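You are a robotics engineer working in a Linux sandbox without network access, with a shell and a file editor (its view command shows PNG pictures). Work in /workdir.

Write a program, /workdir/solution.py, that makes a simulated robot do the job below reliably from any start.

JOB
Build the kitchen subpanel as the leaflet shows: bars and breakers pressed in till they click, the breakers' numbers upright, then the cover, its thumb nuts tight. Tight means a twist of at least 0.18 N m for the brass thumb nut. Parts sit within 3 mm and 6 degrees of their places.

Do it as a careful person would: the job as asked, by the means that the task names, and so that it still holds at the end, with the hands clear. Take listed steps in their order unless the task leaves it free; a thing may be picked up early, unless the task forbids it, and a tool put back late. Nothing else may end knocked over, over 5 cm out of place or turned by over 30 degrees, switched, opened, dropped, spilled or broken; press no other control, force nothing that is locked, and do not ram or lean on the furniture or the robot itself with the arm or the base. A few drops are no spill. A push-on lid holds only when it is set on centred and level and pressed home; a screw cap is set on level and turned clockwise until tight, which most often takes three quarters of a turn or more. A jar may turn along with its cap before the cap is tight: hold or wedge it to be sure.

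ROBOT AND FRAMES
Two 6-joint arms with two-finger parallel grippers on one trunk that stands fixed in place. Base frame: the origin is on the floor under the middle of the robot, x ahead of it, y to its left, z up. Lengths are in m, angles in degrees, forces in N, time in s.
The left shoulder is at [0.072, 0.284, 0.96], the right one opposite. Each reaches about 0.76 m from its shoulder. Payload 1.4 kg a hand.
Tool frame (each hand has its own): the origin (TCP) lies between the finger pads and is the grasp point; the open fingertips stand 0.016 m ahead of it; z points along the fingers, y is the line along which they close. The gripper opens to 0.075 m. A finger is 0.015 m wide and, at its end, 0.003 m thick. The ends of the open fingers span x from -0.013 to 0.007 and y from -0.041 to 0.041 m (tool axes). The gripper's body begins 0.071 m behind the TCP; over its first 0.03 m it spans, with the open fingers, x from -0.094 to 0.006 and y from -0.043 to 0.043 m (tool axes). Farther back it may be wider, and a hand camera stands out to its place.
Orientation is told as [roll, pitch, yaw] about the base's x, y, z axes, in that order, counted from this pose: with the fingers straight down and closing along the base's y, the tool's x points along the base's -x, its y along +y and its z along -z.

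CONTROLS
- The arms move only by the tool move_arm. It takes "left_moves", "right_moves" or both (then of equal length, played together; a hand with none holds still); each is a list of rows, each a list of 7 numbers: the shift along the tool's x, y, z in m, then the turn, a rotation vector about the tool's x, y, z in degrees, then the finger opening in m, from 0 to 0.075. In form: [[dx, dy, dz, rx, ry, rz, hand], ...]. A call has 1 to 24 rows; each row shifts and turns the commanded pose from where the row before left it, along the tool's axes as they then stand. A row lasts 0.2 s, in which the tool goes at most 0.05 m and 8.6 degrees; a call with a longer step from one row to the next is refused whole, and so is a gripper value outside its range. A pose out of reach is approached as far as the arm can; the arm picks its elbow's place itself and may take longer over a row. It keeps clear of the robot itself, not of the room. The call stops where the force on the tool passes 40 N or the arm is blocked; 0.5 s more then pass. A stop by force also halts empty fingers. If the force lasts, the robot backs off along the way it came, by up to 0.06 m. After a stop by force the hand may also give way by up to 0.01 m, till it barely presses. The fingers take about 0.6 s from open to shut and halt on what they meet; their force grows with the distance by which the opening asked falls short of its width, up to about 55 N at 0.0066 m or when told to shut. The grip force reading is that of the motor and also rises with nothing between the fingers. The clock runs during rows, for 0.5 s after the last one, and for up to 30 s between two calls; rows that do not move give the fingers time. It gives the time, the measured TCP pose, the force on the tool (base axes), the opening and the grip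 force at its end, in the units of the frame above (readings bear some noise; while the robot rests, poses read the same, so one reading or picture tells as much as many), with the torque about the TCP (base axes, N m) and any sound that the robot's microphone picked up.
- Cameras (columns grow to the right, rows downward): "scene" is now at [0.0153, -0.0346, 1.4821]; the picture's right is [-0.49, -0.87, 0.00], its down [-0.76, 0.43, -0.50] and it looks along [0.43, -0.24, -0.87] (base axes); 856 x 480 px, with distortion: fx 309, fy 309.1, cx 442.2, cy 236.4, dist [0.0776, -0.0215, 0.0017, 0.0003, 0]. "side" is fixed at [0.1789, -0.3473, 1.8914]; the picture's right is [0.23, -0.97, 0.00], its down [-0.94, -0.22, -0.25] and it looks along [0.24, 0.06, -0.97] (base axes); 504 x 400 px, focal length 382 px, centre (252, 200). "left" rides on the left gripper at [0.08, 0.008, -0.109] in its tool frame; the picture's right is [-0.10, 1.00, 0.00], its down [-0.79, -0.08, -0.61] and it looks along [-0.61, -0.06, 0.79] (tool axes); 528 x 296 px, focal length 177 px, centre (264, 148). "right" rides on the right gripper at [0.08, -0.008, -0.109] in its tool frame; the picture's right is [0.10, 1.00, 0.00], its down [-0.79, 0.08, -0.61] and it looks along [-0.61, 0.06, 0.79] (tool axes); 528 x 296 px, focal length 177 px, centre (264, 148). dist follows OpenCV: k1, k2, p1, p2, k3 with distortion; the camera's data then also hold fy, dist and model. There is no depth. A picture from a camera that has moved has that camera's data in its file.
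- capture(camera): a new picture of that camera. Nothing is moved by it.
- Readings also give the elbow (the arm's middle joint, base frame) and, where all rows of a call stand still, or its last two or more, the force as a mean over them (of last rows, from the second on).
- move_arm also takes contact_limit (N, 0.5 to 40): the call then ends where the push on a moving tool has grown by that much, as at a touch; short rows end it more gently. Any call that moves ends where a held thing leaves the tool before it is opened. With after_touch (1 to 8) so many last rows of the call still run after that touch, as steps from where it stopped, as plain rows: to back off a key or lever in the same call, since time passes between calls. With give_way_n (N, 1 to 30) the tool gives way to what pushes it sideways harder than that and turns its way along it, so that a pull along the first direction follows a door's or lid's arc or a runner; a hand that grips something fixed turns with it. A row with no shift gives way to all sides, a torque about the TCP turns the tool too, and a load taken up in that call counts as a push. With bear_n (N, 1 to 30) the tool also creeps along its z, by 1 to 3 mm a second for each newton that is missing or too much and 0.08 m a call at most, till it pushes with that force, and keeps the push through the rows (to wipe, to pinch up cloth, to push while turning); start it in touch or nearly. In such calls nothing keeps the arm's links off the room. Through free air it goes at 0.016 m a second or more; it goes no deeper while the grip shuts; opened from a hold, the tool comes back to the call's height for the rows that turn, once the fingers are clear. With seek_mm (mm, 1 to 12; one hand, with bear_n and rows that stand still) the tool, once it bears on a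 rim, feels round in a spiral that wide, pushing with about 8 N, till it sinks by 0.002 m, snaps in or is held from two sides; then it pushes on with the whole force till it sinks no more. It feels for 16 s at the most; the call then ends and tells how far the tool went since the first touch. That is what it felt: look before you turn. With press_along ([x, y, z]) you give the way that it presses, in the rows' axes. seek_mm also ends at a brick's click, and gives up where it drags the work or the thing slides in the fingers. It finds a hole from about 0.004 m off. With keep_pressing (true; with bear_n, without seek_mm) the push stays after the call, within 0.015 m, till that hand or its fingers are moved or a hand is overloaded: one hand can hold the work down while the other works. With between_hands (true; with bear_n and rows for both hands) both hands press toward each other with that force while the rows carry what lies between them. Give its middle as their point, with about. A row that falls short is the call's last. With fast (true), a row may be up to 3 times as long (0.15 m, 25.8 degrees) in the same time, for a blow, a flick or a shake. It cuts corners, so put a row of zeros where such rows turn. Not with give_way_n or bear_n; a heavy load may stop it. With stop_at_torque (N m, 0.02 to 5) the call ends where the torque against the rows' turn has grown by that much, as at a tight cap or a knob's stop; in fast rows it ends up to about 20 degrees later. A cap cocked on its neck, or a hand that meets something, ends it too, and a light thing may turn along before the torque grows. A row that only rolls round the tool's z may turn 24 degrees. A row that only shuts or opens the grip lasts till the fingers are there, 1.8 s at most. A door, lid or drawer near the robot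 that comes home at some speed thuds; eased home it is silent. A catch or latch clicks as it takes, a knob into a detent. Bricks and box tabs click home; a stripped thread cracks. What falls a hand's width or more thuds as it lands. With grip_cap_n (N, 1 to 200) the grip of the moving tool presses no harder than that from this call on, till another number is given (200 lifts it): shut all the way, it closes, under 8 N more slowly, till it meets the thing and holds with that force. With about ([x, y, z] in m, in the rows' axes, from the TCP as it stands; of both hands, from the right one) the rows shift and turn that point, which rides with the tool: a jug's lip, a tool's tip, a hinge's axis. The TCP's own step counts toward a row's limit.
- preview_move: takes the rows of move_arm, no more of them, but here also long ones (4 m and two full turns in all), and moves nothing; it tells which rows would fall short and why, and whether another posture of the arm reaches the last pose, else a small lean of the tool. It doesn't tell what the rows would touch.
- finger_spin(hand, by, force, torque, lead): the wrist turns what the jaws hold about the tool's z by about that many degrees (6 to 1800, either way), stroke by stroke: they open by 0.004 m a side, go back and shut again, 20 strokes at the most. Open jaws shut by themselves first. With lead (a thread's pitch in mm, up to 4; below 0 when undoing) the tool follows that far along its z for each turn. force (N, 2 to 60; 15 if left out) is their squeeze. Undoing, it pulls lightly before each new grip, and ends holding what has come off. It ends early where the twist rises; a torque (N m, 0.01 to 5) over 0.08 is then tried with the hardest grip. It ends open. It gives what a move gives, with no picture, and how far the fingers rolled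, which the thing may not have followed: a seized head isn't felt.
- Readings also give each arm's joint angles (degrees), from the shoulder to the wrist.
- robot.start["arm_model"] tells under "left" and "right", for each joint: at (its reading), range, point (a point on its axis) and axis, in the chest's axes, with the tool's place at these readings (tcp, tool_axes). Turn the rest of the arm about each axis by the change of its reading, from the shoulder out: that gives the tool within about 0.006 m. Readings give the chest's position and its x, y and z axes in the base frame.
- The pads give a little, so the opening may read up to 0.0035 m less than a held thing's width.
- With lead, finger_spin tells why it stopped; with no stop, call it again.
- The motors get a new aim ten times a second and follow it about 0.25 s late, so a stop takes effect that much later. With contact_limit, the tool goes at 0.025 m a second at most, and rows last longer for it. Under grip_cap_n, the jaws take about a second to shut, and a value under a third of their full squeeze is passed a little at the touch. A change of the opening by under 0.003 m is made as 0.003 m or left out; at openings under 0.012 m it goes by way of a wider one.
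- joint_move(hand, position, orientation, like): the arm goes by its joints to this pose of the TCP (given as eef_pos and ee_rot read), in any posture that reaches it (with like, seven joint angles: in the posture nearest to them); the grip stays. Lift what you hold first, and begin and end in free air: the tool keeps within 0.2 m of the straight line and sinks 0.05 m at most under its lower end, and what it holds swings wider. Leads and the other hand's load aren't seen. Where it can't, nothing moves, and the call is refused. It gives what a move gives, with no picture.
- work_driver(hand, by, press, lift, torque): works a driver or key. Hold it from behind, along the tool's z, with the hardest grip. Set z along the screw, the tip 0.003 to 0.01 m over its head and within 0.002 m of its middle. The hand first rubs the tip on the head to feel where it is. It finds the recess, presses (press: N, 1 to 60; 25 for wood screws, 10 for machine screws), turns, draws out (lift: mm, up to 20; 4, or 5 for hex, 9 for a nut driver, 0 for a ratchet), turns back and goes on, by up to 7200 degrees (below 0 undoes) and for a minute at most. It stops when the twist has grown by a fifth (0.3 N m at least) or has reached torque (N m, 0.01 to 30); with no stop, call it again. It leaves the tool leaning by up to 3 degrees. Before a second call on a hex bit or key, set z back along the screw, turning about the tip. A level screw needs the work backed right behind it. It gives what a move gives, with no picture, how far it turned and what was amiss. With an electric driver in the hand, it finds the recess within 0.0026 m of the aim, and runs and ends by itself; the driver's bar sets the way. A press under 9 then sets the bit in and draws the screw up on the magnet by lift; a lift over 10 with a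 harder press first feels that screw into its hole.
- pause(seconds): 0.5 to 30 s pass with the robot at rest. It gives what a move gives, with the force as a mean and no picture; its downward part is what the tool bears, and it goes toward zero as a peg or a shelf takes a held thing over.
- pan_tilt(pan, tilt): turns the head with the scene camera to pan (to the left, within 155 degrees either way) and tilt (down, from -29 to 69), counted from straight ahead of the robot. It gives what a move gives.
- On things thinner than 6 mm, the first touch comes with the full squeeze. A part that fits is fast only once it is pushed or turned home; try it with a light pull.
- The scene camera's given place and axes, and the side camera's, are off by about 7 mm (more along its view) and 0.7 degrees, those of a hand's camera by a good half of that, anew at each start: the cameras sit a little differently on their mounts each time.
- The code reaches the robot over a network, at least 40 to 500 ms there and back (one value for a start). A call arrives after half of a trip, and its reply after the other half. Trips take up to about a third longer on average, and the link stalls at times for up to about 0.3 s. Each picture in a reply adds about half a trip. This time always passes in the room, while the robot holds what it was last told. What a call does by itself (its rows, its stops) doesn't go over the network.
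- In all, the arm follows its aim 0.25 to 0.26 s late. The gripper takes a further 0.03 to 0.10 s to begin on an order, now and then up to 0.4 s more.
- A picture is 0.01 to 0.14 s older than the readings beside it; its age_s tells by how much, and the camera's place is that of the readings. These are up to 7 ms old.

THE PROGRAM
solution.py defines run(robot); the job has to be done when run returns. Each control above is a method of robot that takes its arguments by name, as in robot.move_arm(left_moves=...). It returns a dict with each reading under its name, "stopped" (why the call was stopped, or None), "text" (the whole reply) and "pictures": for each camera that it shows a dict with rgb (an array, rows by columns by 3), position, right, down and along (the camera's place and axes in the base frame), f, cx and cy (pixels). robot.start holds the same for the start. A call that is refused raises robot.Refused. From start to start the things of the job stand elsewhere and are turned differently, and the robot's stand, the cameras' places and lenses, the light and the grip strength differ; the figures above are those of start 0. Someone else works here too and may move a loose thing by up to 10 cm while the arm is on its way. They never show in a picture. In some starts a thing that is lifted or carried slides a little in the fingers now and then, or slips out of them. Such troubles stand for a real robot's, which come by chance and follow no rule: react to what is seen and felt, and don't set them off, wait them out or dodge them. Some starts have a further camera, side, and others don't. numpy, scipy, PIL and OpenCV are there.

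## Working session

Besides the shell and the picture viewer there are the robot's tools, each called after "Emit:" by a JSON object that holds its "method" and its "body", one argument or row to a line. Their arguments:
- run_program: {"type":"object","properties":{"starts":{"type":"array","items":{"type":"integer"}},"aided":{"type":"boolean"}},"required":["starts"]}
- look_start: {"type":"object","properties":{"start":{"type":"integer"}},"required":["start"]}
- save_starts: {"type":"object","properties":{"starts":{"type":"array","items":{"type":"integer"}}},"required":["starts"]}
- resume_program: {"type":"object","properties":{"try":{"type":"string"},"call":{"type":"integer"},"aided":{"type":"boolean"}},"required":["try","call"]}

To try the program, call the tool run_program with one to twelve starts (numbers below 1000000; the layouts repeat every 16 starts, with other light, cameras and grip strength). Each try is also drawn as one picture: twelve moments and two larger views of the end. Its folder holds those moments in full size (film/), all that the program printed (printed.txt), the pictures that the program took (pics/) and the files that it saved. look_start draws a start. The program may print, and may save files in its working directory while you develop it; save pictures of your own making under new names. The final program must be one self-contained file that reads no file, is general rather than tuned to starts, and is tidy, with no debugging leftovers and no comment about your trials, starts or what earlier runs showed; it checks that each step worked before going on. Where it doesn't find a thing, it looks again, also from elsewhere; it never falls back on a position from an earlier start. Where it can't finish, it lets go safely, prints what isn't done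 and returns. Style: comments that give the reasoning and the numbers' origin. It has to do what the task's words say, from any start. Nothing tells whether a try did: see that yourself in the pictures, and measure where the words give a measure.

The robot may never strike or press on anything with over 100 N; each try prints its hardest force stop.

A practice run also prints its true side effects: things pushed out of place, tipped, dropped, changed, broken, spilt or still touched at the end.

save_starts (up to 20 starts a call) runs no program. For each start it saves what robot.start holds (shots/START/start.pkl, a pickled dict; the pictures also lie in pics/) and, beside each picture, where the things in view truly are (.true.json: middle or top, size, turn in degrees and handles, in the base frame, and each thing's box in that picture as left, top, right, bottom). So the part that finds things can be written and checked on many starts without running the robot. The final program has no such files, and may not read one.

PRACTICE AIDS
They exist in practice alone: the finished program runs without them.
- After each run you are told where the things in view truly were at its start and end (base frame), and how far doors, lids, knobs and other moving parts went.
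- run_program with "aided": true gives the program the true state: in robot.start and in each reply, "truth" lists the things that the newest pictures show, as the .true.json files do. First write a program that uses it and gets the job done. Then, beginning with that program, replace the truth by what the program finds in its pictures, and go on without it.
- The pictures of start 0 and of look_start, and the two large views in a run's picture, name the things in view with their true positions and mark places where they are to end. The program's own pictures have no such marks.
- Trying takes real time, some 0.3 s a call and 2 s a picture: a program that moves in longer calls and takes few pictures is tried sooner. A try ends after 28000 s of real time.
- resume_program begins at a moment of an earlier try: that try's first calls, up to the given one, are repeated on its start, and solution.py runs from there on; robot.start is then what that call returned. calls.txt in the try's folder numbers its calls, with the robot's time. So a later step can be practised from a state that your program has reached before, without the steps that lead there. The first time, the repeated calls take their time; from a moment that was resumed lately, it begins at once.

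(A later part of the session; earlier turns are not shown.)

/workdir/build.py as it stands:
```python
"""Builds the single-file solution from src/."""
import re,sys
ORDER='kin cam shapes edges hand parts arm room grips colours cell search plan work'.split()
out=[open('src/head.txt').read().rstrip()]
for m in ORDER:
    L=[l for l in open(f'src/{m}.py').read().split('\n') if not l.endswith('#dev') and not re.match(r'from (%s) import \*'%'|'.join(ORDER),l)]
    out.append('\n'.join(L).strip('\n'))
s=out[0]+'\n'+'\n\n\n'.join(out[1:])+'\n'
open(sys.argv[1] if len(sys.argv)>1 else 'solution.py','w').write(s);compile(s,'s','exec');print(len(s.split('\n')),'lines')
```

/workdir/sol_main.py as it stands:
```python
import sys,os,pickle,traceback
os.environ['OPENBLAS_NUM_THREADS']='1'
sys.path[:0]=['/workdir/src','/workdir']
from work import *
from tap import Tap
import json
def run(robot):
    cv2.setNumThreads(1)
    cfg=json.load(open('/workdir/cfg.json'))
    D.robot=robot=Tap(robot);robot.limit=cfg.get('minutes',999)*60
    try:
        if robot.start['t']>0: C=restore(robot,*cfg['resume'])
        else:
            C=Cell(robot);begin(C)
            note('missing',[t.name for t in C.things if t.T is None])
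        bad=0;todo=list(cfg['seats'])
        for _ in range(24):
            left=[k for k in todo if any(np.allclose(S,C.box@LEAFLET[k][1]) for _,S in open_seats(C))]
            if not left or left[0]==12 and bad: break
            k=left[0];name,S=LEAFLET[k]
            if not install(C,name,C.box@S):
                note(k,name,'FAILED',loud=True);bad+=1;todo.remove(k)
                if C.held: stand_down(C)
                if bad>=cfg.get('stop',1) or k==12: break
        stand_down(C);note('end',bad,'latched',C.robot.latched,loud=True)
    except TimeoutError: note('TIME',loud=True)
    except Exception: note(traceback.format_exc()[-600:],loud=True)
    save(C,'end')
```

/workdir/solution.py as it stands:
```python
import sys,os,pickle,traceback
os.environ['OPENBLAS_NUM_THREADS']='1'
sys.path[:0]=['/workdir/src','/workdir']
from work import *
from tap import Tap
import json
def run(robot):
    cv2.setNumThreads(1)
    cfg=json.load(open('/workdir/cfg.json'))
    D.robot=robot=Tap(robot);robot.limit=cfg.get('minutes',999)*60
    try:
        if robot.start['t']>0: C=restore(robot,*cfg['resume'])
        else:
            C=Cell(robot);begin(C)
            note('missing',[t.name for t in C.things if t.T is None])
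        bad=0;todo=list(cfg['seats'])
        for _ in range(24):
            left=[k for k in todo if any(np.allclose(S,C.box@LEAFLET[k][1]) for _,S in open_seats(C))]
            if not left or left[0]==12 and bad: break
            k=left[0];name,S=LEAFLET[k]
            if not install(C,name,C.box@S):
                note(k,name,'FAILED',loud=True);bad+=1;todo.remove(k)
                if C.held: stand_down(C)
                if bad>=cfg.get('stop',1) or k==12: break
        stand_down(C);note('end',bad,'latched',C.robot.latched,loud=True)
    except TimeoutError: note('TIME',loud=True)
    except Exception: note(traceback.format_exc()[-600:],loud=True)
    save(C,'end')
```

```bash
cd /workdir; cat src/cell.py src/search.py
```

```text
from colours import *
from devlog import *  #dev


class Thing:
    """A part: its pose T (None: not known), and whether it is fitted."""

    def __init__(self, name, T=None):
        self.name, self.T, self.home = name, T, False
        self.lead = 0.0  # by how much the pictures so far favour this way to lie over the next best
        self.strayed, self.pulled = False, 0  # whether it has been lost, and how often it has been dragged
        self.pressed, self.turned = 0, 0  # how often it has been pressed again, and by how many degrees screwed down
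        self.mishaps = 0.0  # per grasp: how much went wrong with it or one like it

    kind = property(lambda self: KINDS[self.name])
    shape = property(lambda self: self.kind.shape)
    middle = property(lambda self: apply(self.T, self.kind.middle))
    resting = property(lambda self: self.kind.resting(self.T))

    def blame(self, g, amount):
        """Makes grasp number g dearer, and those within some 30 degrees and 2 cm of it."""
        tools = self.kind.tools[:, :3] / (1, 1, 1, 0.03)
        self.mishaps = self.mishaps + amount * np.exp(-2 * ((tools - tools[g]) ** 2).sum((1, 2)))


def planar(T, shift, turn, tip=0.0):
    """Prior spread (columns of a twist in T's axes) of a thing that rests on a level face."""
    R = T[:3, :3].T
    return np.block([[R * (shift, shift, tip * 0.03), np.zeros((3, 3))], [np.zeros((3, 3)), R * (tip, tip, turn)]])


def diagonal(*roots):
    return scipy.linalg.block_diag(*roots)


def loose(shift, turn):
    return np.diag([shift] * 3 + [rad(turn)] * 3)


class Cell:
    """The robot, what is known of the bench, and the moves and looks that all steps are made of."""

    def __init__(self, robot):
        self.robot, self.box, self.things, self.bench_colours = Listener(robot), None, [], {}
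        self.arms = [Arm(self.robot, "left"), Arm(self.robot, "right")]
        # The thing in a hand, and the tool's pose in that thing's frame: as last seen, and as it was gripped.
        self.held = self.grasp = self.anchor = None
        self.down, self.slid = None, False  # the way its weight pulled when it was lifted (tool axes), and whether it followed
        self.arm, self.origin = self.arms[0], None  # the arm that moved last, and where it took the thing
        self.phantoms = []  # where a closer look showed that a thing is not

    foot = property(lambda self: inv(self.grasp)[:3, 3])
    clicked = property(lambda self: [t for t in self.things if t.home and t.name.endswith(("bar", "breaker"))])

    def solids(self, *without):
        top = [block("bench", (1000 * BENCH_FRONT, 250), 950, (-50, 0))]
        return [(top, self.box), (BOX_SOLID, self.box), (TRUNK, np.eye(4))] + [([b], self.box) for b in FURNISHINGS] + [
            (t.kind.blocks, t.T) for t in self.things if t.T is not None and t is not self.held and t not in without]

    def balls(self, arm):
        balls = hand_balls(arm.width)
        if self.held and arm.load:
            load = apply(inv(self.grasp), lattice(self.held.shape.low, self.held.shape.high, 0.025))
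            balls = np.r_[balls, np.c_[load, np.zeros(len(load))]]
        return balls

    def park(self, arm):
        goal = rad([65 if arm.hand == "left" else -65, -10, 10, -8, 0, 0])
        if np.abs(arm.joints() - goal).max() > rad(10):
            if self.box is None:
                arm.follow([np.r_[arm.joints()[0], goal[1:]], goal])
            else:
                self.travel(arm, goal)

    def travel(self, arm, goal, vias=()):
        """Goes to these joint angles by way of the others, with the other arm out of the way."""
        if abs(goal[0] - rad(65 if arm.hand == "left" else -65)) > 1e-9:
            self.park(self.arms[1 - self.arms.index(arm)])
        self.arm, arm.fix = arm, np.eye(4)
        marks = [arm.joints(), *vias, goal]
        legs = [route(arm, start, end, self.solids(), self.balls(arm)) for start, end in zip(marks, marks[1:])]
        if None not in legs:
            arm.follow(sum(legs, []))
        elif vias:
            self.travel(arm, goal)
        else:
            raise Setback("no clear way for the arm")

    def viewpoint(self, arm, target, eye, roll=None, room=0.029):
        """Joint angles that bring the camera near the eye point, with the target above the fingers in its picture."""
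        rng = np.random.default_rng(0)
        eyes = eye + rng.normal(size=(6000, 3)) * rng.uniform(0, 0.12, (6000, 1))
        sight = target - eyes
        sight /= np.linalg.norm(sight, axis=1, keepdims=True)
        right = np.cross(rng.normal(size=sight.shape), sight)
        right /= np.linalg.norm(right, axis=1, keepdims=True)
        T = pose(eyes, np.stack([right, np.cross(sight, right), sight], -1) @ rot(0, rad(-21))) @ inv(arm.mount)
        joints, spare = arm.solve(T)
        cost = np.linalg.norm(eyes - eye, axis=1) + 0.03 * strain(joints, spare) + 0.01 * np.abs(joints[:, 4])
        cost += 0.01 * np.abs(joints[:, 5]) if roll is None else 0.05 * np.abs(joints[:, 5] - roll)
        order = np.argsort(cost)[:min(300, np.isfinite(cost).sum())]
        balls = self.balls(arm)
        clear = order[clearance(apply(T[order], balls[:, :3]), balls[:, 3], self.solids() + self.unseen()) > room]
        return joints[clear[0]] if len(clear) else None

    def unseen(self):
        """Till all things are found, the whole bench counts as covered to the height of the tallest."""
        known = self.things and all(t.T is not None for t in self.things)
        return [] if known else [([block("bench", 250, 950, (0, 105))], self.box)]

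    def scene(self, cam=None, arm=None):
        """All placed things as (shape, pose), the box first, and the Things that go with them."""
        if self.held and arm:
            self.held.T = cam.T @ inv(arm.mount) @ inv(self.grasp)
        placed = [t for t in self.things if t.T is not None and (arm or t is not self.held)]
        return [(BOX, self.box)] + [(t.shape, t.T) for t in placed], [None] + placed

    def locate(self, arm, cam, shift=0.003, turn=0.5):
        """Corrects the camera's pose by the box and what is fixed in it, if enough of that shows."""
        shapes, things = self.scene(cam, arm)
        guess = cam.T
        fit = Fit(cam, shapes, [k for k, t in enumerate(things) if t is None or t.home], [], loose(shift, turn), BENCH)
        self.last_locate = (fit.count, max(fit.share[0], fit.borne), fit.x * 1e3, fit.share[0], fit.borne)  #dev
        if fit.count < 150 or max(fit.share[0], fit.borne) < 0.4:
            cam.T = guess
            return None
        arm.learn(cam.T, fit.spread)
        arm.believe(cam.T)
        return fit

    def calibrate(self, arm):
        """Four views of the box from different postures give the camera's mount and the joints' offsets."""
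        side, views = 1 if arm.hand == "left" else -1, []
        for dx, dy, height, roll in ((-0.15, 0.1, 0.32, 0), (-0.05, 0.15, 0.27, 70), (-0.2, 0, 0.24, -60), (0, 0.05, 0.29, 0)):
            joints = self.viewpoint(arm, apply(self.box, (0, 0, 0.03)), apply(self.box, (dx, side * dy, height)), side * rad(roll))
            if joints is not None:
                self.travel(arm, joints)
                views.append((arm.picture(), arm.read, arm.play))
        arm.mount = true_mount(arm.hand, [v[0] for v in views], arm.width)
        for k, (cam, arm.read, arm.play) in enumerate(views):
            arm.fix = np.eye(4)
            cam.T = arm.tool() @ arm.mount
            hide_gripper(cam, arm.mount, arm.width)
            self.locate(arm, cam, *((0.015, 2.5) if k == 0 else (0.007, 1.2)))
        return [v[0] for v in views]

    def refit(self, arm, cam, thing, shift=0.004, turn=4, tip=0.0):
        """Refines the pose of a resting thing in a picture. Returns the share of its edges that were found."""
        shapes, things = self.scene(cam, arm)
        k = things.index(thing)
        fit = Fit(cam, shapes, [k], [k], diagonal(np.zeros((6, 0)), planar(thing.T, shift, rad(turn), rad(tip))), BENCH)
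        thing.T = fit.things[k][1]
        return fit
from cell import *

BENCH_TOP = [block("bench", (1000 * BENCH_FRONT, 215), (-660, 600), (-1, 0))]
# The cartons are masked with 15 mm to spare: a yellow one's edge would pass for brass.
CLUTTER = FURNISHINGS + [(FURNISHINGS[-1][0] - 0.015, FURNISHINGS[-1][1] + 0.015)]
FAR = 9.0


def head_picture(cell, pan):
    for arm in cell.arms:
        cell.park(arm)
    cell.robot.pan_tilt(pan=float(pan), tilt=52)
    cam = Camera(cell.robot, "scene")
    for arm in cell.arms:
        joints = chain(arm.hand, arm.joints())
        links = np.concatenate([np.linspace(a[:3, 3], b[:3, 3], 5) for a, b in zip(joints, joints[1:])])
        cover_up(cam.hidden, cam, [([block("body", 60, 60, 60)], pose(p)) for p in links])
    return cam


def find_box(cell):
    """Finds the box by its copper and its edges. Its pose as the head camera gives it anchors all that follows."""
    look, rng = Look(BOX, "copper"), np.random.default_rng(0)
    for pan in (-5, -30, 20, -15, 10):
        cam = head_picture(cell, pan)
        P = cam.on_plane(np.stack(np.meshgrid(np.arange(cam.w), np.arange(cam.h)), -1), BENCH)
        cam.free = FAR * (1 - cam.hidden) * (np.abs(P[..., 0] - 0.58) < 0.33) * (np.abs(P[..., 1]) < 0.75)
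        # Wherever the robot stands, the strip 0.4 to 0.64 m ahead of it is mostly bare bench.
        weigh_colours(cam, bench_colour(cam.image[(np.abs(P[..., 0] - 0.52) < 0.12) & (np.abs(P[..., 1]) < 0.9)]))
        seeds = look.seeds([cam], [np.eye(4)], 12000, rng)
        seeds = seeds[seeds[:, 0, 0] > 0.85]
        if len(seeds):
            rough = look.climb([cam], seeds, rng)[0][0]
            root = diagonal(np.zeros((6, 0)), np.diag([0.008, 0.008, 0.004, 0.003, 0.003, 0.04]))
            fit = max((Fit(cam, [(BOX, pose(shift) @ rough)], [0], [0], root, BENCH)
                       for shift in ((0, 0, 0), (0, 0.012, 0), (0, -0.012, 0), (-0.008, 0, 0))), key=lambda f: f.share[0])
            if fit.share[0] > 0.45:
                T = fit.things[0][1]
                cell.box = pose((*T[:2, 3], BENCH), rot(2, logm(T[:3, :3])[2]))
                cam.T = cell.box @ inv(T) @ cam.T
                return cam
    return None


def head_view(cell, turn):
    """A picture from the head, turned by so many degrees from the box, with the camera's pose corrected by the box."""
    cam = head_picture(cell, np.degrees(np.arctan2(cell.box[1, 3], cell.box[0, 3])) + turn)
    shapes, things = cell.scene()
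    Fit(cam, shapes, [k for k, t in enumerate(things) if t is None or t.home], [], loose(0.005, 0.5), BENCH)
    return cam


def hand_view(cell, arm, target, eye):
    """A picture from a hand; target and eye are in the box's frame."""
    joints = cell.viewpoint(arm, apply(cell.box, target), apply(cell.box, eye))
    if joints is None:
        return []
    cell.travel(arm, joints)
    cam = arm.picture()
    cell.locate(arm, cam)
    return [cam]


def claim(cell, cam, *without):
    """Frees those pixels of a picture for the search that show bench top, or parts other than those known."""
    first = cam.bench is None
    if first:
        cam.bench = cover_up(np.zeros_like(cam.hidden), cam, [(BENCH_TOP, cell.box)]) * (1 - cam.hidden)
        cam.bench *= 1 - cover_up(np.zeros_like(cam.hidden), cam, [(CLUTTER + [block("steel", 103, 153, (0, RIM))], cell.box)])
    known = [([(lo - 0.002, hi + 0.002) for lo, hi, *_ in t.kind.blocks], t.T) for t in cell.things if t.T is not None and t not in without and t is not cell.held]
    cam.free, cam.explained = FAR * cam.bench * (1 - cover_up(np.zeros_like(cam.hidden), cam, known)), np.zeros_like(cam.hidden)
    if first:
        # A picture with little bench in it goes by the last one of its camera that had enough.
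        if np.count_nonzero(cam.free) > 6000:
            cell.bench_colours[cam.name] = bench_colour(cam.image[cam.free > 0])
        weigh_colours(cam, cell.bench_colours.get(cam.name, COLOURS[0, 0]))


def explain(cam, shapes, v, u):
    """For these pixels: the depth of the scene of known things, and the odds of the paint that it has there."""
    depth, paint, up, _ = cast(cam.T[:3, 3], cam.rays(np.c_[u, v]), shapes, BENCH)
    # Bench in deep shade looks like a side of it.
    return depth, np.maximum(cam.odds[v, u, 2 * paint + (up < 0.5)], np.where(paint == 0, cam.odds[v, u, 1], -100)) / 100


def claim_all(cell, cam, thing):
    """Frees for the search also what lies in or on the box and the known things."""
    claim(cell, cam, thing)
    shapes = [s for s, t in zip(*cell.scene()) if t is not thing]
    empty = np.zeros_like(cam.hidden)
    mask = cover_up(empty.copy(), cam, [(BENCH_TOP, cell.box)]) * (1 - cover_up(empty, cam, [(CLUTTER, cell.box)])) * (1 - cam.hidden)
    for v, u in np.array_split(np.array(np.nonzero(mask)), 24, 1):
        depth, odds = explain(cam, shapes, v, u)
        cam.free[v, u], cam.explained[v, u] = depth + 0.002, np.maximum(odds, 0)
    # The known things' outlines are uncertain by a pixel.
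    cam.explained = cv2.dilate(cam.explained, np.ones((2, 2)))


def detect(cell, cams, thing, near=None, within=0.15, askew=False):
    """The best-supported poses for a thing, the best first: resting on the bench, or with askew tilted and up to 8 cm higher."""
    look, rests, rng = look_of(thing.name), thing.kind.rests, np.random.default_rng(0)
    for cam in cams:
        (claim_all if askew else claim)(cell, cam, thing)
    if askew:
        tilts = Rotation.from_rotvec(rng.normal(size=(3000, 3)) * rng.uniform(0, 0.5, (3000, 1))).as_matrix()
        rests = pose(rng.uniform(0, 0.08, (3000, 1)) * (0, 0, 1), tilts) @ rng.choice(rests, 3000)
    seeds = look.seeds(cams, rests, 15000 if askew else 3000, rng)
    if near is not None:
        seeds = seeds[np.linalg.norm(apply(seeds, look.middle[None])[:, 0] - near, axis=1) < within]
    # No thing stands inside another: its core, 8 mm in from each face, has to be clear of them all.
    core = look.middle + np.maximum(thing.kind.size / 2 - 0.008, 0) * (np.indices((3, 3, 3)).reshape(3, -1).T - 1)
    seeds = seeds[clearance(apply(seeds, core), np.zeros(len(core)), cell.solids(thing)[1:]) > -0.008 * askew]
    if near is None:
        for name, middle in cell.phantoms:
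            seeds = seeds[(name != thing.name) | (np.linalg.norm(apply(seeds, look.middle[None])[:, 0] - middle, axis=1) > 0.025)]
    if not len(seeds):
        return []
    poses, scores, agreements = look.climb(cams, seeds, rng)
    for keep in (24, 6) if askew else ():
        seeds = np.concatenate([poses, seeds])
        poses, scores, agreements = look.climb(cams, seeds, rng, keep, (0, 0, 0))
    return list(poses[(agreements > (0.1 if askew else 0.2)) & (scores > 0.6 * scores[0])])


def weigh_poses(cell, arm, cam, thing, poses):
    """Draws the scene pixel by pixel with the thing at each pose.

    Returns per pose: by how much it beats the scene without the thing, per pixel of it, and the number of those pixels."""
    mask = cover_up(np.zeros_like(cam.hidden), cam, [([(thing.shape.low, thing.shape.high)], T) for T in poses]) * (1 - cam.hidden)
    step = int(mask.sum() / 4000) + 1
    v, u = np.argwhere(mask)[::step].T
    behind, without = explain(cam, [s for s, t in zip(*cell.scene(cam, arm)) if t is not thing], v, u)
    rows = []
    for T in poses:
        dist, paint, up, which = cast(cam.T[:3, 3], cam.rays(np.c_[u, v]), [(thing.shape, T)], BENCH)
        front = (which == 0) & (dist < behind)
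        rows.append((step * (cam.odds[v, u, 2 * paint + (up < 0.5)] / 100 - without)[front].sum(), step * front.sum()))
    return np.array(rows, float).T


def judge(cell, arm, cam, thing, poses, shift=0.004, turn=4):
    """Fits a thing's edges to a picture from each of the poses.

    Returns the fitted poses, their merits, and whether the picture bears each out by both colours and edges."""
    old, found, shares = thing.T, [], np.zeros(len(poses))
    for k, thing.T in enumerate(poses):
        shares[k] = cell.refit(arm, cam, thing, shift, turn, 0 if thing.resting else turn + 1).share.max()
        found.append(thing.T)
    thing.T = old
    gains, areas = weigh_poses(cell, arm, cam, thing, found)
    cell.last_judge = gains / (areas + 1), areas, shares  #dev
    return np.array(found), gains / (areas.max() + 1) + shares, (areas > 150) & (shares > 0.3) & (gains / (areas + 1) + 2 * shares > 1.1)


def lookalikes(thing, poses, cam):
    """The poses and those that colours hardly tell from them: a breaker with its ends swapped, a lying bar rolled over."""
    kind, eye, found = thing.kind, cam.T[:3, 3], list(poses)
    for T in poses:
        if "breaker" in thing.name:
            found.append(T @ pose(R=rot(2, np.pi)))
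        elif "bar" in thing.name and kind.resting(T) and kind.rest(T) < 3:
            # Each shows its upper face at the same place in the picture.
            ray = apply(T, kind.middle) * (1, 1, 2) - (0, 0, BENCH) - eye
            for rest in kind.rests[:3]:
                top = eye + ray * (BENCH + 2 * apply(rest, kind.middle)[2] - eye[2]) / ray[2]
                found.append(pose((*top[:2], BENCH), rot(2, np.arctan2(-T[0, 1], T[1, 1]))) @ rest)
    found, distinct = np.array(found), []
    middles = apply(found, kind.middle[None])[:, 0]
    for k, T in enumerate(found):
        if not (kind.alike(found[distinct], T) & (np.linalg.norm(middles[distinct] - middles[k], axis=1) < 0.004)).any():
            distinct.append(k)
    return found[distinct]


def decide(thing, poses, merits):
    """The number of the best pose. One view may not show which way a thing lies, so what earlier ones showed counts too."""
    merits = merits + (0 if thing.T is None else thing.lead * thing.kind.alike(poses, thing.T))
    best = merits.argmax()
    thing.lead = min(merits[best] - merits[~thing.kind.alike(poses, poses[best])].max(initial=-9), 0.1 if thing.T is None else 0.25)
    return best


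def examine(cell, arm, cam, thing, reach=0.02):
    """Sets a thing's pose by a close picture, seeking it within this reach. Returns whether it is there."""
    claim(cell, cam, thing)
    poses = lookalikes(thing, [thing.T] + detect(cell, [cam], thing, thing.middle, reach)[:4], cam)
    poses, merits, borne = judge(cell, arm, cam, thing, poses)
    k = decide(thing, poses, merits)
    note("examine", thing.name, *[fmt(v, 2) for v in cell.last_judge[::2]], fmt(cell.last_judge[1][k], 0), k, borne[k], fmt(six(inv(thing.T) @ poses[k]), 0), "lead %.2f" % thing.lead)  #dev
    show(cell, cam, [poses[k]], thing)  #dev
    thing.T = poses[k] if borne[k] else thing.T
    return borne[k]


def confirm(cell, cams, thing, poses):
    """The best of the poses at the first place where one of the three pictures that show most of it bears that out; or None."""
    while poses:
        middles = apply(np.array(poses), thing.kind.middle[None])[:, 0]
        near = np.linalg.norm(middles - middles[0], axis=1) < 0.03
        shown = np.array([look_of(thing.name).score([cam], poses[0][None])[1][0] for cam in cams])
        rivals = lookalikes(thing, np.array(poses)[near], cams[shown.argmax()])
        verdicts = [judge(cell, None, cams[k], thing, rivals) for k in np.argsort(-shown)[:3] if shown[k]]
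        best = decide(thing, rivals, sum((merits for _, merits, _ in verdicts), np.zeros(len(rivals))))
        for found, _, borne in verdicts:
            if borne[best]:
                return found[best]
        poses = list(np.array(poses)[~near])
    return None


def refit_held(cell, arm, cam):
    """Finds the held thing's pose in the fingers. Returns the share of its edges that were found.

    Between flat pads it stays within a millimetre or two of where it was gripped, unless its weight has drawn it down."""
    thing, rng, tool = cell.held, np.random.default_rng(0), cam.T @ inv(arm.mount)
    shapes, things = cell.scene(cam, arm)
    k, gripped = things.index(thing), tool @ inv(cell.anchor)
    claim(cell, cam)
    cam.free = FAR * (1 - cam.hidden)
    downs = np.linspace(cell.down, -tool[2, :3], 9) * (1, 0, 1)
    downs /= np.linalg.norm(downs, axis=1, keepdims=True)
    shifts = (rot(1, rng.normal(size=1500) * 0.1) @ rng.choice(downs, 1500)[..., None])[..., 0] * rng.uniform(0.005, 0.035, (1500, 1))
    slides = tool @ pose(PAD + shifts, rot(1, rng.normal(size=1500) * 0.05)) @ pose(-PAD) @ inv(cell.anchor)
    # A bar's screws repeat every 10 mm, so it may have been gripped that far from where it seemed to be.
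    firm = [gripped @ pose((0, y, 0)) for y in (0, 0.01, -0.01)[:3 if "bar" in thing.name and abs(cell.anchor[1, 1]) < 0.5 else 1]]
    starts = firm + [tool @ inv(cell.grasp)] * cell.slid + list(foremost(slides, look_of(thing.name).score([cam], slides)[0], 3, 0.006))
    poses, shares, doubts = [], [], []
    for n, T in enumerate(starts):
        grasp, shapes[k] = inv(T) @ tool, (thing.shape, T)
        # Blur makes a thing look nearer or farther, so along the line of sight a picture hardly outweighs the pose at the grip.
        ray = (cam.T[:3, 3] - apply(T, thing.kind.middle)) @ T[:3, :3]
        slide = 0.0016 * (np.eye(3) - 0.5 * np.outer(ray, ray) / (ray @ ray)) if n < len(firm) else 0.003 * np.eye(3)
        turn = grasp[:3, :3] * rad([0.7, 3, 0.7])
        root = np.block([[slide @ grasp[:3, :3] * (1, 0.25, 1), np.cross(apply(grasp, PAD), turn.T).T], [np.zeros((3, 3)), turn]])
        fit = Fit(cam, shapes, [k], [k], diagonal(np.zeros((6, 0)), root), BENCH)
        moved = inv(tool) @ fit.things[k][1] @ cell.anchor
        shift = (apply(moved, PAD) - PAD) * (1, 0, 1)
        along = (downs @ shift).max()
        doubt = 2 * logm(moved[:3, :3])[1] ** 2
        if n < len(firm):
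            doubt += 0.08 * bool(n) + 0.02 * (np.linalg.solve(root, fit.x[6:])[:3] ** 2).sum()
        else:
            doubt += 0.15 if along > 0.003 and np.sqrt(shift @ shift - along ** 2 + 1e-12) < 0.002 + 0.2 * along else np.inf
        poses.append(fit.things[k][1]), shares.append(fit.share[k]), doubts.append(doubt)
    gains, areas = weigh_poses(cell, arm, cam, thing, poses)
    best = (gains / (areas.max() + 1) + shares - doubts).argmax()
    cell.last_held = (gains / (areas.max() + 1), np.array(shares), np.array(doubts), [inv(tool) @ T for T in poses], best)  #dev
    cell.grasp, cell.slid = inv(poses[best]) @ tool, int(best >= len(firm))
    if not cell.slid:
        cell.anchor = inv(firm[best]) @ tool
    return shares[best]


def survey_views(cell):
    """Pictures of the whole bench, in sets, each from other places than the one before."""
    left, right = cell.arms
    for shift in (0, 0.06, -0.05):
        cams = [head_view(cell, -18 + 250 * shift)]
        for arm, spots in ((left, ((0.14, 0.05), (-0.17, 0))), (right, ((0.14, -0.1), (0.08, -0.33), (-0.12, -0.42), (-0.16, -0.2)))):
            for x, y in spots:
                cams += hand_view(cell, arm, (x, y + shift, 0), (x - 0.03, y + 2 * shift, 0.26))
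        yield cams


def find_missing(cell, cams, guess=False):
    """Looks in the pictures for each thing whose pose isn't known. One that has strayed may also lie askew or in the box.

    With guess, the likeliest pose will do where the pictures bear none out."""
    for thing in cell.things:
        if thing.T is None:
            poses = detect(cell, cams, thing)[:4]
            T = confirm(cell, cams, thing, poses)
            if T is None and thing.strayed:
                askew = detect(cell, cams, thing, askew=True)[:4]
                T, poses = confirm(cell, cams, thing, askew), poses + askew
            if thing.strayed or T is None: note("find", thing.name, T is not None, len(poses), fmt(six(inv(cell.box) @ (poses[0] if T is None else T)), 0) if poses else "")  #dev
            thing.T = poses[0] if T is None and guess and poses else T
            for cam in cams[-1:] if thing.strayed and thing.T is not None else (): show(cell, cam, [thing.T], thing)  #dev
    return all(thing.T is not None for thing in cell.things)


def survey(cell, cams=()):
    """Looks over the bench till all things are found."""
    cams = list(cams)
    for k, more in enumerate(survey_views(cell)):
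        cams = cams[-12:] + more
        if find_missing(cell, cams, k > 0):
            break


def look_again(cell, arm, thing, centre):
    """Finds a thing that is not where it was: first from above that place, then over the whole bench."""
    thing.T, thing.strayed, cams, (x, y, _) = None, True, [], apply(inv(cell.box), centre)
    for dx, dy in ((-0.03, 0), (-0.08, 0.1), (-0.08, -0.1)):
        cams += hand_view(cell, arm, (x, y, 0), (x + dx, y + dy, 0.27))
    find_missing(cell, cams)
    if thing.T is None:
        survey(cell, cams)
```

```bash
cd /workdir; cat src/devlog.py src/tap.py; cat src/head.txt; cat src/grips.py
```

```text
"""Development only: notes and marked-up pictures."""
from colours import *
import os,time,resource
class D: robot=None;n=0;f=None
def six(T): return np.r_[T[:3,3]*1e3,np.degrees(logm(T[:3,:3]))]
def fmt(v,n=1): return '['+' '.join('%.*f'%(n,x) for x in np.ravel(v))+']'
def mmd(v): return fmt(np.asarray(v)*[1e3,1e3,1e3,57.3,57.3,57.3])
def note(*a,loud=False):
    s='%d t%.0f '%(D.robot.n,D.robot.last['t']) if D.robot else ''
    s+=' '.join(map(str,a))
    if D.robot is None or loud: print(s,flush=True)
    if D.robot:
        D.f=D.f or open('notes.txt','w');D.f.write(s+'\n');D.f.flush()
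def truly(C,thing,T):
    """truth minus belief (mm), box-relative, for the nearest true thing of that kind in the last picture"""
    tr=getattr(D.robot,'truth',None) if D.robot else None
    if not tr: return ''
    bx=TRUEBOX(C);m=apply(bx@inv(C.box)@T,thing.kind.middle)
    c=[np.array(t['centre'])-m for t in tr if thing.name.split()[0] in t['name'] and 'centre' in t]
    return 'T'+fmt(min(c,key=np.linalg.norm)*1e3) if c else ''
def TRUEBOX(C): return pose((*(C.box[:2,3]/.05).round()*.05,.73))
def show(cell,cam,poses=(),thing=None,arm=None):
    if D.robot is None: return
    shapes=[(BOX,cell.box)]+[(t.shape,t.T) for t in cell.things if t.T is not None and t is not thing]+[(thing.shape,T) for T in poses]
    e=Edges(cam,shapes,range(len(shapes)),BENCH)
    im=cv2.resize(cam.rgb[:240,:,::-1] if cam.name!='scene' else cam.rgb[...,::-1],None,fx=2,fy=2,interpolation=cv2.INTER_CUBIC);im=(255*(im/255.)**.7).astype('uint8')
    for u,w in zip(e.uv,e.which): cv2.circle(im,tuple(((u+.5)*16-4).round().astype(int)),5,(255,0,255) if w>=len(shapes)-len(poses) else (0,255,0),-1,cv2.LINE_AA,3)
    cv2.putText(im,str(D.robot.n),(5,im.shape[0]-8),0,.7,(0,255,255),2)
    os.makedirs('m',exist_ok=True);cv2.imwrite('m/%d.jpg'%D.robot.n,im)
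def save(C,name):
    import pickle
    r=C.robot;C.robot=None;C.ledger=r.latched
    for a in C.arms: a.robot=None
    os.makedirs('c',exist_ok=True);pickle.dump(C,open('c/%d.cell'%D.robot.n,'wb'));note('saved',name,'cpu %.0f rss %d'%(time.process_time(),resource.getrusage(0).ru_maxrss/1024))
    C.robot=r
    for a in C.arms: a.robot=r
def snap(C,tag):
    import pickle
    r=C.robot
    if D.robot is None: return
    C.robot=None
    for a in C.arms: a.robot=None
    with open('snap.pk','ab') as f: pickle.dump((D.robot.n,tag,pickle.dumps(C)),f)
    C.robot=r
    for a in C.arms: a.robot=r
def restore(robot,run,n):
    import pickle
    C=pickle.load(open('/workdir/runs/%s/c/%d.cell'%(run,n),'rb'));robot.n=n;C.robot=robot=Listener(robot);robot.latched=C.__dict__.get('ledger',len(C.clicked))
    for t in C.things: t.__dict__.setdefault('pressed',0);t.__dict__.setdefault('turned',0)
    for a in C.arms: a.robot=robot;a.wound=np.zeros(6)
    for t in C.things: t.__dict__.setdefault('lead',0.);t.__dict__.setdefault('pulled',0);t.__dict__.setdefault('strayed',False)
    C.__dict__.setdefault('arm',C.arms[0]);C.__dict__.setdefault('origin',None);C.__dict__.setdefault('slid',False)
    return C
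def restof(k,T): return 'USSEEX'[int(np.argmax(k.rests[:,2,:3]@T[2,:3]))]
def desc(t,steps):
    k=t.kind;o=restof(k,t.T)+fmt(t.middle[:2]*1e3,0)
    for a,g,A,B in steps:
        lean=lambda T:np.degrees(np.arccos(np.clip(-(T@k.tools[g])[2,2],-1,1)))
        o+='-%s%s%.0f/%.0f-%s'%(a.hand[0],'xyz'[np.abs(k.tools[g][:3,1]).argmax()],lean(A),lean(B),restof(k,B))
    return o
"""Development only: records calls and pictures."""
import pickle,zlib,time
import numpy as np
class Tap:
    def __init__(s,r):
        s.r=r;s.start=r.start;s.Refused=r.Refused;s.last=r.start;s.f=open('log.pk','wb');s.tag='';s.truth=None;s.n=0;s.t0=time.time();s.limit=1e9;s.slim={k:v for k,v in r.start.items() if k not in('pictures','truth')}
    def note(s,**kw):
        pickle.dump(dict(kw,n=s.n),s.f);s.f.flush()
    def __getattr__(s,name):
        def call(**kw):
            if time.time()-s.t0>s.limit: raise TimeoutError('wall limit')
            r=getattr(s.r,name)(**kw);s.n+=1
            if name=='capture':
                s.truth=r.get('truth')
                s.note(call=name,cam=kw['camera'],tag=s.tag,pic=r['pictures'][kw['camera']],truth=r.get('truth'),last=s.slim,heard=r.get('heard'))
            else:
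                s.slim={k:v for k,v in r.items() if k not in('pictures','truth')};s.last=r
                s.note(call=name,tag=s.tag,kw=kw,r=s.slim)
            return r
        return call
"""Builds the kitchen subpanel as the leaflet shows."""
from room import *

# The place on a pad that grips: the middle of its last 10 mm.
PAD = np.array([-0.001, 0, 0.011])
FINGERS = GRIPPER[(GRIPPER[:, 4] != 0) & (GRIPPER[:, 2] > 0)]


def grips(axis, width, bites, risk=0.0, fitting=False, step=10):
    """Grasps that close along one of a part's axes with the pads at the bites (mm), from all round that axis.

    Each is (tool pose in the part's frame, width, risk, whether the part may be fitted with it).
    For fitting, a bite's height is that of the fingers' lowest point, since that is what must clear the neighbours."""
    y, first = np.eye(3)[axis], -np.eye(3)[0 if axis == 2 else 2]
    turns = [np.c_[np.cross(s * y, z), s * y, z] for z in rot(axis, rad(np.arange(0, 360, step))) @ first for s in (1, -1)]
    tools = [pose(np.array(bite) / 1000 - R @ PAD, R) for bite in bites for R in turns]
    if fitting:
        tools = [up(T, -(((FINGERS[:, :3] - PAD) @ T[2, :3]) - FINGERS[:, 3]).min()) for T in tools if T[2, 2] < -0.45]
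    return [(T, width / 1000, risk, fitting) for T in tools]


class Kind:
    """A kind of part: its shape, the ways it rests on the bench, and the ways to hold it."""

    def __init__(self, blocks, rests, grasps, alike=1, step=0.002):
        self.shape = Shape(blocks, step)
        self.blocks = [b for b in blocks if np.prod(b[1] - b[0]) > 5e-7]  # for collisions: without labels and screws
        low, high = np.min([b[0] for b in self.blocks], 0), np.max([b[1] for b in self.blocks], 0)
        self.middle, self.size = (low + high) / 2, high - low
        self.rests = np.array([pose((0, 0, np.abs(R[2]) @ self.size / 2) - R @ self.middle, R) for R, _ in rests])
        self.fees = np.array([fee for _, fee in rests])
        self.turns = pose((0, 0, 0), rot(2, np.arange(alike) * 2 * np.pi / alike))
        tools, widths, risks, final = (np.array(v) for v in zip(*grasps))
        # With the jaws 2.5 mm off the part's faces, all else of the part has to be 2 mm from the gripper.
        keep = hand_gap(tools, widths + 0.005, [(self.blocks, np.eye(4))]) > 0.002
        clear = np.array([self.above_bench(T, tools, widths) for T in self.rests])
        keep &= clear.any(0)
        self.tools, self.widths, self.risks, self.final, self.clear = tools[keep], widths[keep], risks[keep], final[keep], clear[:, keep]
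        self.centre = np.average([(lo + hi) / 2 for lo, hi, *_ in self.blocks], 0, [np.prod(hi - lo) for lo, hi, *_ in self.blocks])

    def rest(self, T):
        """The number of the way to rest that a pose (or each of several) comes nearest to."""
        return (T[..., 2, :3] @ self.rests[:, 2, :3].T).argmax(-1)

    def resting(self, T):
        """Whether it lies flat on the bench at this pose."""
        return np.abs((T - up(self.rests[self.rest(T)], BENCH))[2] / (1, 1, 1, 0.04)).max() < 0.03

    def alike(self, poses, T):
        """Which of the poses face the same way as T, to 50 degrees."""
        return np.einsum("nij,kij->nk", poses[:, :3, :3], (T @ self.turns)[:, :3, :3]).max(1) > 1 + 2 * np.cos(rad(50))

    def footprint(self, rest):
        """Points, in the part's frame, that cover what it stands over when it rests so, 8 mm above the bench."""
        P = apply(self.rests[rest], np.concatenate([lattice(lo, hi, 0.018) for lo, hi, *_ in self.blocks]))
        return apply(inv(self.rests[rest]), np.unique((P * (1, 1, 0) + (0, 0, 0.008)).round(3), axis=0))

    @staticmethod
    def above_bench(T, tools, widths):
        """Which grasps of a part resting at T point downward and keep the gripper off the bench."""
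        tools = T @ tools
        return ((apply(tools, hand_balls(widths)[..., :3])[..., 2] - GRIPPER[:, 3]).min(1) > 0.0015) & (tools[:, 2, 2] < -0.2)


# Ways to rest, each with the planner's fee for putting a part down so (infinite: it is only found so).
UPRIGHT = [(np.eye(3), 0.0)]
ON_SIDE = [(rot(0, rad(a)), 0.0) for a in (90, -90)]


def breaker(paint, poles):
    width, sides = poles * PITCH - 0.8, (0,) if poles == 1 else (-13, 0, 13)
    # Fitted by the number's half of the nose, shallow enough that the neighbours stop the fingers only 10 mm short.
    grasps = grips(1, width, [(7, 0, 51.5)], 0, True) + grips(1, width, [(x, 0, 32) for x in (-25, 25)], 0.2, step=15)
    grasps += grips(0, 40, [(0, y, 55) for y in sides], 0.1)
    grasps += grips(2, 45, [(x, y, 22.5) for x in (-31, 31) for y in sides], 0.2)
    return Kind(breaker_blocks(paint, poles), UPRIGHT + ON_SIDE + [(rot(1, rad(a)), 0.2) for a in (90, -90)], grasps)


def bar(paint, screw, half):
    grasps = [g for y in (0, 0.45, -0.45) + (0.8, -0.8) * (half > 36) for g in grips(0, 14, [(0, y * half, 12)], abs(y), True)]
    grasps += grips(0, 14, [(0, s * half / 2, 12) for s in (-1, 1)], 0.1)
    grasps += grips(2, 24, [(x, s * 0.6 * half, 12) for x in (-2.5, 2.5) for s in (-1, 0, 1)], 0.1)
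    if half < 36:
        grasps += grips(1, 2 * half, [(x, 0, 14) for x in (-2.5, 2.5)], 0.8)
    rests = UPRIGHT + [(rot(1, rad(a)), 0.0) for a in (90, -90)] + [(rot(0, rad(a)), 0.5) for a in (90, -90)]
    return Kind(bar_blocks(paint, screw, half), rests, grasps, 2)


KINDS = {"ground bar": bar("brass", "green", 50), "neutral bar": bar("tin", "tin", 35), "green breaker": breaker("green", 2),
         **{paint + " breaker": breaker(paint, 1) for paint in ("red", "blue", "white")},
         "cover": Kind(cover_blocks(), UPRIGHT, grips(0, 11, [(x, 0, 5) for x in (-40, 40)], 0, True, 5), step=0.004),
         "thumb nut": Kind(nut_blocks(), UPRIGHT, grips(1, 26, [(0, 0, 3.5)], 0, True, 5), 24, 0.0015)}
```

```bash
cd /workdir; python -m pyflakes --version 2>&1; python build.py /tmp/s.py && python - <<'E'
import ast,builtins,sys
s=open('/tmp/s.py').read();print(s[:900])
E
cp sol_main.py solution.py
```

```text
python3.13: No module named pyflakes
2548 lines
"""Builds the kitchen subpanel as the leaflet shows."""
import contextlib
import functools

import numpy as np
import cv2
import scipy.linalg
from scipy.spatial.transform import Rotation

rad = np.radians


def rot(axis, angle):
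    """Rotation matrix (or a stack of them) about axis 0, 1 or 2."""
    angle = np.asarray(angle, float)
    R = np.zeros(angle.shape + (3, 3))
    i, j = (axis + 1) % 3, (axis + 2) % 3
    R[..., axis, axis] = 1
    R[..., i, i] = R[..., j, j] = np.cos(angle)
    R[..., j, i] = np.sin(angle)
    R[..., i, j] = -np.sin(angle)
    return R


def pose(p=(0, 0, 0), R=None):
    p = np.asarray(p, float)
    R = np.eye(3) if R is None else np.asarray(R, float)
    T = np.zeros(np.broadcast_shapes(p.shape[:-1], R.shape[:-2]) + (4, 4))
    T[..., :3, :3], T[..., :3, 3], T[..., 3, 3] = R, p, 1
    return T


def inv(T):
    Rt = np.swapaxes(T[..., :3, :3], -1, -2)
    r
```

Emit:
{"method": "run_program", "body": {
  "starts": [53,57,59,62],
  "aided": true
}}

```text
start 53: the program ran to its end; ended at 3462 s after 1625 calls; force stops 1, the hardest at 48 N; side effects: none; picture: runs/042_start53/film.png
truly, at the start (base frame, m): grey subpanel cover middle [0.566, 0.296, 0.74], turned -13.0 degrees; red breaker middle [0.733, -0.074, 0.742], turned 0.0 degrees; blue breaker middle [0.517, -0.42, 0.742], turned -79.0 degrees; white breaker middle [0.72, -0.357, 0.742], turned -124.0 degrees; wide green breaker middle [0.378, -0.209, 0.755], turned 73.0 degrees; red breaker middle [0.432, -0.447, 0.764], turned 12.0 degrees; red breaker middle [0.375, -0.419, 0.742], turned -85.0 degrees; blue breaker middle [0.472, -0.312, 0.742], turned 81.0 degrees; white breaker middle [0.616, -0.304, 0.742], turned -127.0 degrees; blue breaker middle [0.717, -0.204, 0.742], turned 136.0 degrees; short neutral bar middle [0.385, 0.091, 0.742], turned -94.0 degrees; short neutral bar middle [0.423, 0.058, 0.737], turned 91.0 degrees; long brass ground bar middle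 [0.4, -0.068, 0.742], turned -81.0 degrees; brass thumb nut middle [0.347, 0.059, 0.738], turned -92.0 degrees; brass thumb nut middle [0.551, -0.214, 0.738], turned 80.0 degrees; brass thumb nut middle [0.351, -0.05, 0.738], turned -92.0 degrees
truly, at the end (base frame, m): grey subpanel cover middle [0.551, -0.002, 0.802], turned -90.0 degrees; red breaker middle [0.55, -0.038, 0.779], turned -90.0 degrees; blue breaker middle [0.55, 0.089, 0.778], turned -90.0 degrees; white breaker middle [0.55, -0.089, 0.779], turned -91.0 degrees; wide green breaker middle [0.55, 0.025, 0.779], turned -90.0 degrees; red breaker middle [0.55, 0.114, 0.779], turned -90.0 degrees; red breaker middle [0.55, -0.013, 0.779], turned -90.0 degrees; blue breaker middle [0.55, -0.063, 0.779], turned -90.0 degrees; white breaker middle [0.55, 0.063, 0.779], turned -90.0 degrees; blue breaker middle [0.55, -0.115, 0.779], turned -90.0 degrees; short neutral bar middle [0.482, -0.058, 0.766], turned -90.0 degrees; long brass ground bar middle [0.618, 0.0, 0.766], turned 90.0 degrees; brass thumb nut middle [0.632, 0.132, 0.801], turned 134.0 degrees; brass thumb nut middle [0.468, -0.132, 0.801], turned -82.0 degrees; brass thumb nut middle [0.632, -0.132, 0.801], turned 30.0 degrees; brass thumb nut middle [0.468, 0.132, 0.801], turned -146.0 degrees
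1625 t3462 end 0 latched 12

start 57: the program ran to its end; ended at 3018 s after 1201 calls; force stops 0; side effects: none; picture: runs/042_start57/film.png
truly, at the start (base frame, m): grey subpanel cover middle [0.558, 0.541, 0.74], turned -18.0 degrees; red breaker middle [0.625, 0.012, 0.742], turned -97.0 degrees; blue breaker middle [0.462, -0.088, 0.742], turned 91.0 degrees; white breaker middle [0.635, -0.092, 0.742], turned 14.0 degrees; wide green breaker middle [0.497, 0.003, 0.755], turned 87.0 degrees; red breaker middle [0.325, -0.185, 0.742], turned -81.0 degrees; red breaker middle [0.4, 0.03, 0.742], turned -3.0 degrees; blue breaker middle [0.274, 0.075, 0.742], turned -174.0 degrees; white breaker middle [0.309, -0.031, 0.742], turned 0.0 degrees; blue breaker middle [0.56, -0.227, 0.742], turned 117.0 degrees; short neutral bar middle [0.341, 0.391, 0.737], turned -58.0 degrees; short neutral bar middle [0.632, 0.201, 0.737], turned 105.0 degrees; long brass ground bar middle [0.365, 0.276, 0.737], turned 66.0 degrees; brass thumb nut middle [0.287, 0.468, 0.738], turned -24.0 degrees; brass thumb nut middle [0.279, 0.23, 0.738], turned 172.0 degrees; brass thumb nut middle [0.502, 0.078, 0.738], turned -81.0 degrees
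truly, at the end (base frame, m): grey subpanel cover middle [0.558, 0.541, 0.74], turned -18.0 degrees; red breaker middle [0.694, -0.108, 0.742], turned -98.0 degrees; blue breaker middle [0.462, -0.088, 0.742], turned 91.0 degrees; white breaker middle [0.585, -0.12, 0.742], turned 14.0 degrees; wide green breaker middle [0.329, -0.314, 0.764], turned -92.0 degrees; red breaker middle [0.325, -0.185, 0.742], turned -81.0 degrees; red breaker middle [0.4, 0.03, 0.742], turned -3.0 degrees; blue breaker middle [0.274, 0.075, 0.742], turned -174.0 degrees; white breaker middle [0.309, -0.031, 0.742], turned 0.0 degrees; blue breaker middle [0.56, -0.227, 0.742], turned 117.0 degrees; short neutral bar middle [0.432, 0.308, 0.766], turned 90.0 degrees; short neutral bar middle [0.632, 0.201, 0.737], turned 105.0 degrees; long brass ground bar middle [0.365, 0.276, 0.737], turned 66.0 degrees; brass thumb nut middle [0.287, 0.468, 0.738], turned -24.0 degrees; brass thumb nut middle [0.279, 0.23, 0.738], turned 172.0 degrees; brass thumb nut middle [0.502, 0.078, 0.738], turned -81.0 degrees
583 t1544 0 ground bar FAILED
1200 t3011 2 neutral bar FAILED
1201 t3018 end 2 latched 1

start 59: the program ran to its end; ended at 3716 s after 2124 calls; force stops 0; side effects: cover nut is still touched; picture: runs/042_start59/film.png
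truly, at the start (base frame, m): grey subpanel cover middle [0.53, 0.295, 0.74], turned 18.0 degrees; red breaker middle [0.693, -0.343, 0.764], turned -113.0 degrees; blue breaker middle [0.49, -0.294, 0.742], turned 171.0 degrees; white breaker middle [0.498, -0.216, 0.764], turned -79.0 degrees; wide green breaker middle [0.599, -0.216, 0.764], turned -85.0 degrees; red breaker middle [0.5, -0.401, 0.742], turned -92.0 degrees; red breaker middle [0.611, -0.441, 0.742], turned -77.0 degrees; blue breaker middle [0.378, -0.408, 0.742], turned -156.0 degrees; white breaker middle [0.413, -0.105, 0.742], turned -178.0 degrees; blue breaker middle [0.598, -0.309, 0.764], turned -113.0 degrees; short neutral bar middle [0.326, 0.037, 0.737], turned 116.0 degrees; short neutral bar middle [0.378, 0.106, 0.737], turned 169.0 degrees; long brass ground bar middle [0.72, -0.131, 0.737], turned 119.0 degrees; brass thumb nut middle [0.411, -0.201, 0.738], turned -40.0 degrees; brass thumb nut middle [0.34, -0.029, 0.738], turned 93.0 degrees; brass thumb nut middle [0.395, -0.26, 0.738], turned -48.0 degrees
truly, at the end (base frame, m): grey subpanel cover middle [0.55, -0.001, 0.802], turned -90.0 degrees; red breaker middle [0.55, 0.114, 0.779], turned -90.0 degrees; blue breaker middle [0.55, -0.115, 0.779], turned -90.0 degrees; white breaker middle [0.55, 0.063, 0.779], turned -90.0 degrees; wide green breaker middle [0.55, 0.026, 0.778], turned -90.0 degrees; red breaker middle [0.55, -0.038, 0.779], turned -90.0 degrees; red breaker middle [0.55, -0.013, 0.779], turned -90.0 degrees; blue breaker middle [0.55, -0.064, 0.779], turned -90.0 degrees; white breaker middle [0.55, -0.089, 0.779], turned -90.0 degrees; blue breaker middle [0.55, 0.089, 0.779], turned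 -91.0 degrees; short neutral bar middle [0.482, -0.058, 0.766], turned -90.0 degrees; short neutral bar middle [0.482, 0.058, 0.766], turned 90.0 degrees; long brass ground bar middle [0.618, 0.0, 0.766], turned -90.0 degrees; brass thumb nut middle [0.411, -0.201, 0.738], turned -40.0 degrees; brass thumb nut middle [0.632, 0.132, 0.804], turned 49.0 degrees; brass thumb nut middle [0.395, -0.26, 0.738], turned -48.0 degrees
2124 t3716 TIME

start 62: the program ran to its end; ended at 3257 s after 1877 calls; force stops 0; side effects: cover nut is still touched; picture: runs/042_start62/film.png
truly, at the start (base frame, m): grey subpanel cover middle [0.535, 0.357, 0.74], turned -1.0 degrees; red breaker middle [0.58, -0.203, 0.742], turned -164.0 degrees; blue breaker middle [0.367, -0.354, 0.742], turned 178.0 degrees; white breaker middle [0.433, -0.363, 0.764], turned -38.0 degrees; wide green breaker middle [0.697, -0.216, 0.755], turned 125.0 degrees; red breaker middle [0.466, -0.255, 0.742], turned 155.0 degrees; red breaker middle [0.646, -0.34, 0.742], turned -114.0 degrees; blue breaker middle [0.369, -0.207, 0.742], turned -7.0 degrees; white breaker middle [0.39, 0.026, 0.742], turned -60.0 degrees; blue breaker middle [0.517, -0.365, 0.742], turned 176.0 degrees; short neutral bar middle [0.426, 0.206, 0.737], turned 171.0 degrees; short neutral bar middle [0.47, 0.072, 0.742], turned -89.0 degrees; long brass ground bar middle [0.469, -0.047, 0.737], turned -72.0 degrees; brass thumb nut middle [0.434, 0.142, 0.738], turned -166.0 degrees; brass thumb nut middle [0.388, 0.084, 0.738], turned 29.0 degrees; brass thumb nut middle [0.46, -0.156, 0.738], turned 64.0 degrees
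truly, at the end (base frame, m): grey subpanel cover middle [0.601, 0.049, 0.802], turned -90.0 degrees; red breaker middle [0.6, 0.012, 0.779], turned -91.0 degrees; blue breaker middle [0.6, 0.139, 0.779], turned -90.0 degrees; white breaker middle [0.6, 0.113, 0.779], turned -90.0 degrees; wide green breaker middle [0.6, 0.075, 0.779], turned -90.0 degrees; red breaker middle [0.6, 0.164, 0.779], turned -90.0 degrees; red breaker middle [0.6, 0.037, 0.778], turned -90.0 degrees; blue breaker middle [0.6, -0.065, 0.778], turned -90.0 degrees; white breaker middle [0.6, -0.039, 0.779], turned -90.0 degrees; blue breaker middle [0.6, -0.014, 0.779], turned -90.0 degrees; short neutral bar middle [0.532, -0.008, 0.766], turned -90.0 degrees; short neutral bar middle [0.532, 0.108, 0.766], turned -90.0 degrees; long brass ground bar middle [0.668, 0.05, 0.766], turned -90.0 degrees; brass thumb nut middle [0.745, -0.072, 0.738], turned -166.0 degrees; brass thumb nut middle [0.682, 0.182, 0.801], turned 34.0 degrees; brass thumb nut middle [0.682, -0.082, 0.805], turned -46.0 degrees
1877 t3257 TIME
```

```bash
cd /workdir; ls runs | tail -6; python ev.py 042 | cut -c1-260 | head -150
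```

```text
041_start45
041_start47
042_start53
042_start57
042_start59
042_start62
042_start53 38:GRUrx20/28U P21* 80:NEUlx10/10U 83:replan 83:NEUlx10/10U 86:replan 86:NEUlx10/10U P15* 131:NESly40/40Sry50/40Urx10/10U d 148:NESry50/40Urx10/10U d 169:NEUrx10/10U P24* 207:GRSrx50/40Uly30/30U d 226:GRUly30/30U dx4 P23* 326:REUry30/30Uly20/20U d 

042_start57 39:dragx4 111:GRSrx50/40U s d 132:dragx45 583:FAILED 583:NESlz30/60Elx50/40Ulx0/0U d 604:NEElx50/40Ulx0/0Ux2 622:NEElx60/30Ulx10/10U d 641:NEUlx10/10U P15* 700:dragx50 1200:FAILED 1201:end 

042_start59 38:GRUry30/30U d 55:dragx3 128:BLUry30/30U d 147:dragx3 216:NOMOVE 250:dragx23 751:GRSrz30/60Erx70/28U d 771:GRErx70/28U 781:GRSrz20/20Slz30/60Elx60/36U d 799:GRSlz30/60Elx60/36U d 821:GRElx60/36U P14 862:NOTFAST P19 879:NOTFAST P16* 897:NESlz30/60

042_start62 37:GRSlz30/60Elx60/38U d 56:GRElx60/38U P14 98:NOTFAST P16* 114:NEUlx10/11U P15* 166:NESlz40/50Erx60/30Ulx20/20U d 184:NEErx60/30Ulx20/20U 188:replan 188:NESry50/40Urx20/20U 199:!fingers missed 201:NESry50/40Urx20/20U 212:!fingers missed 214:NESry5
```

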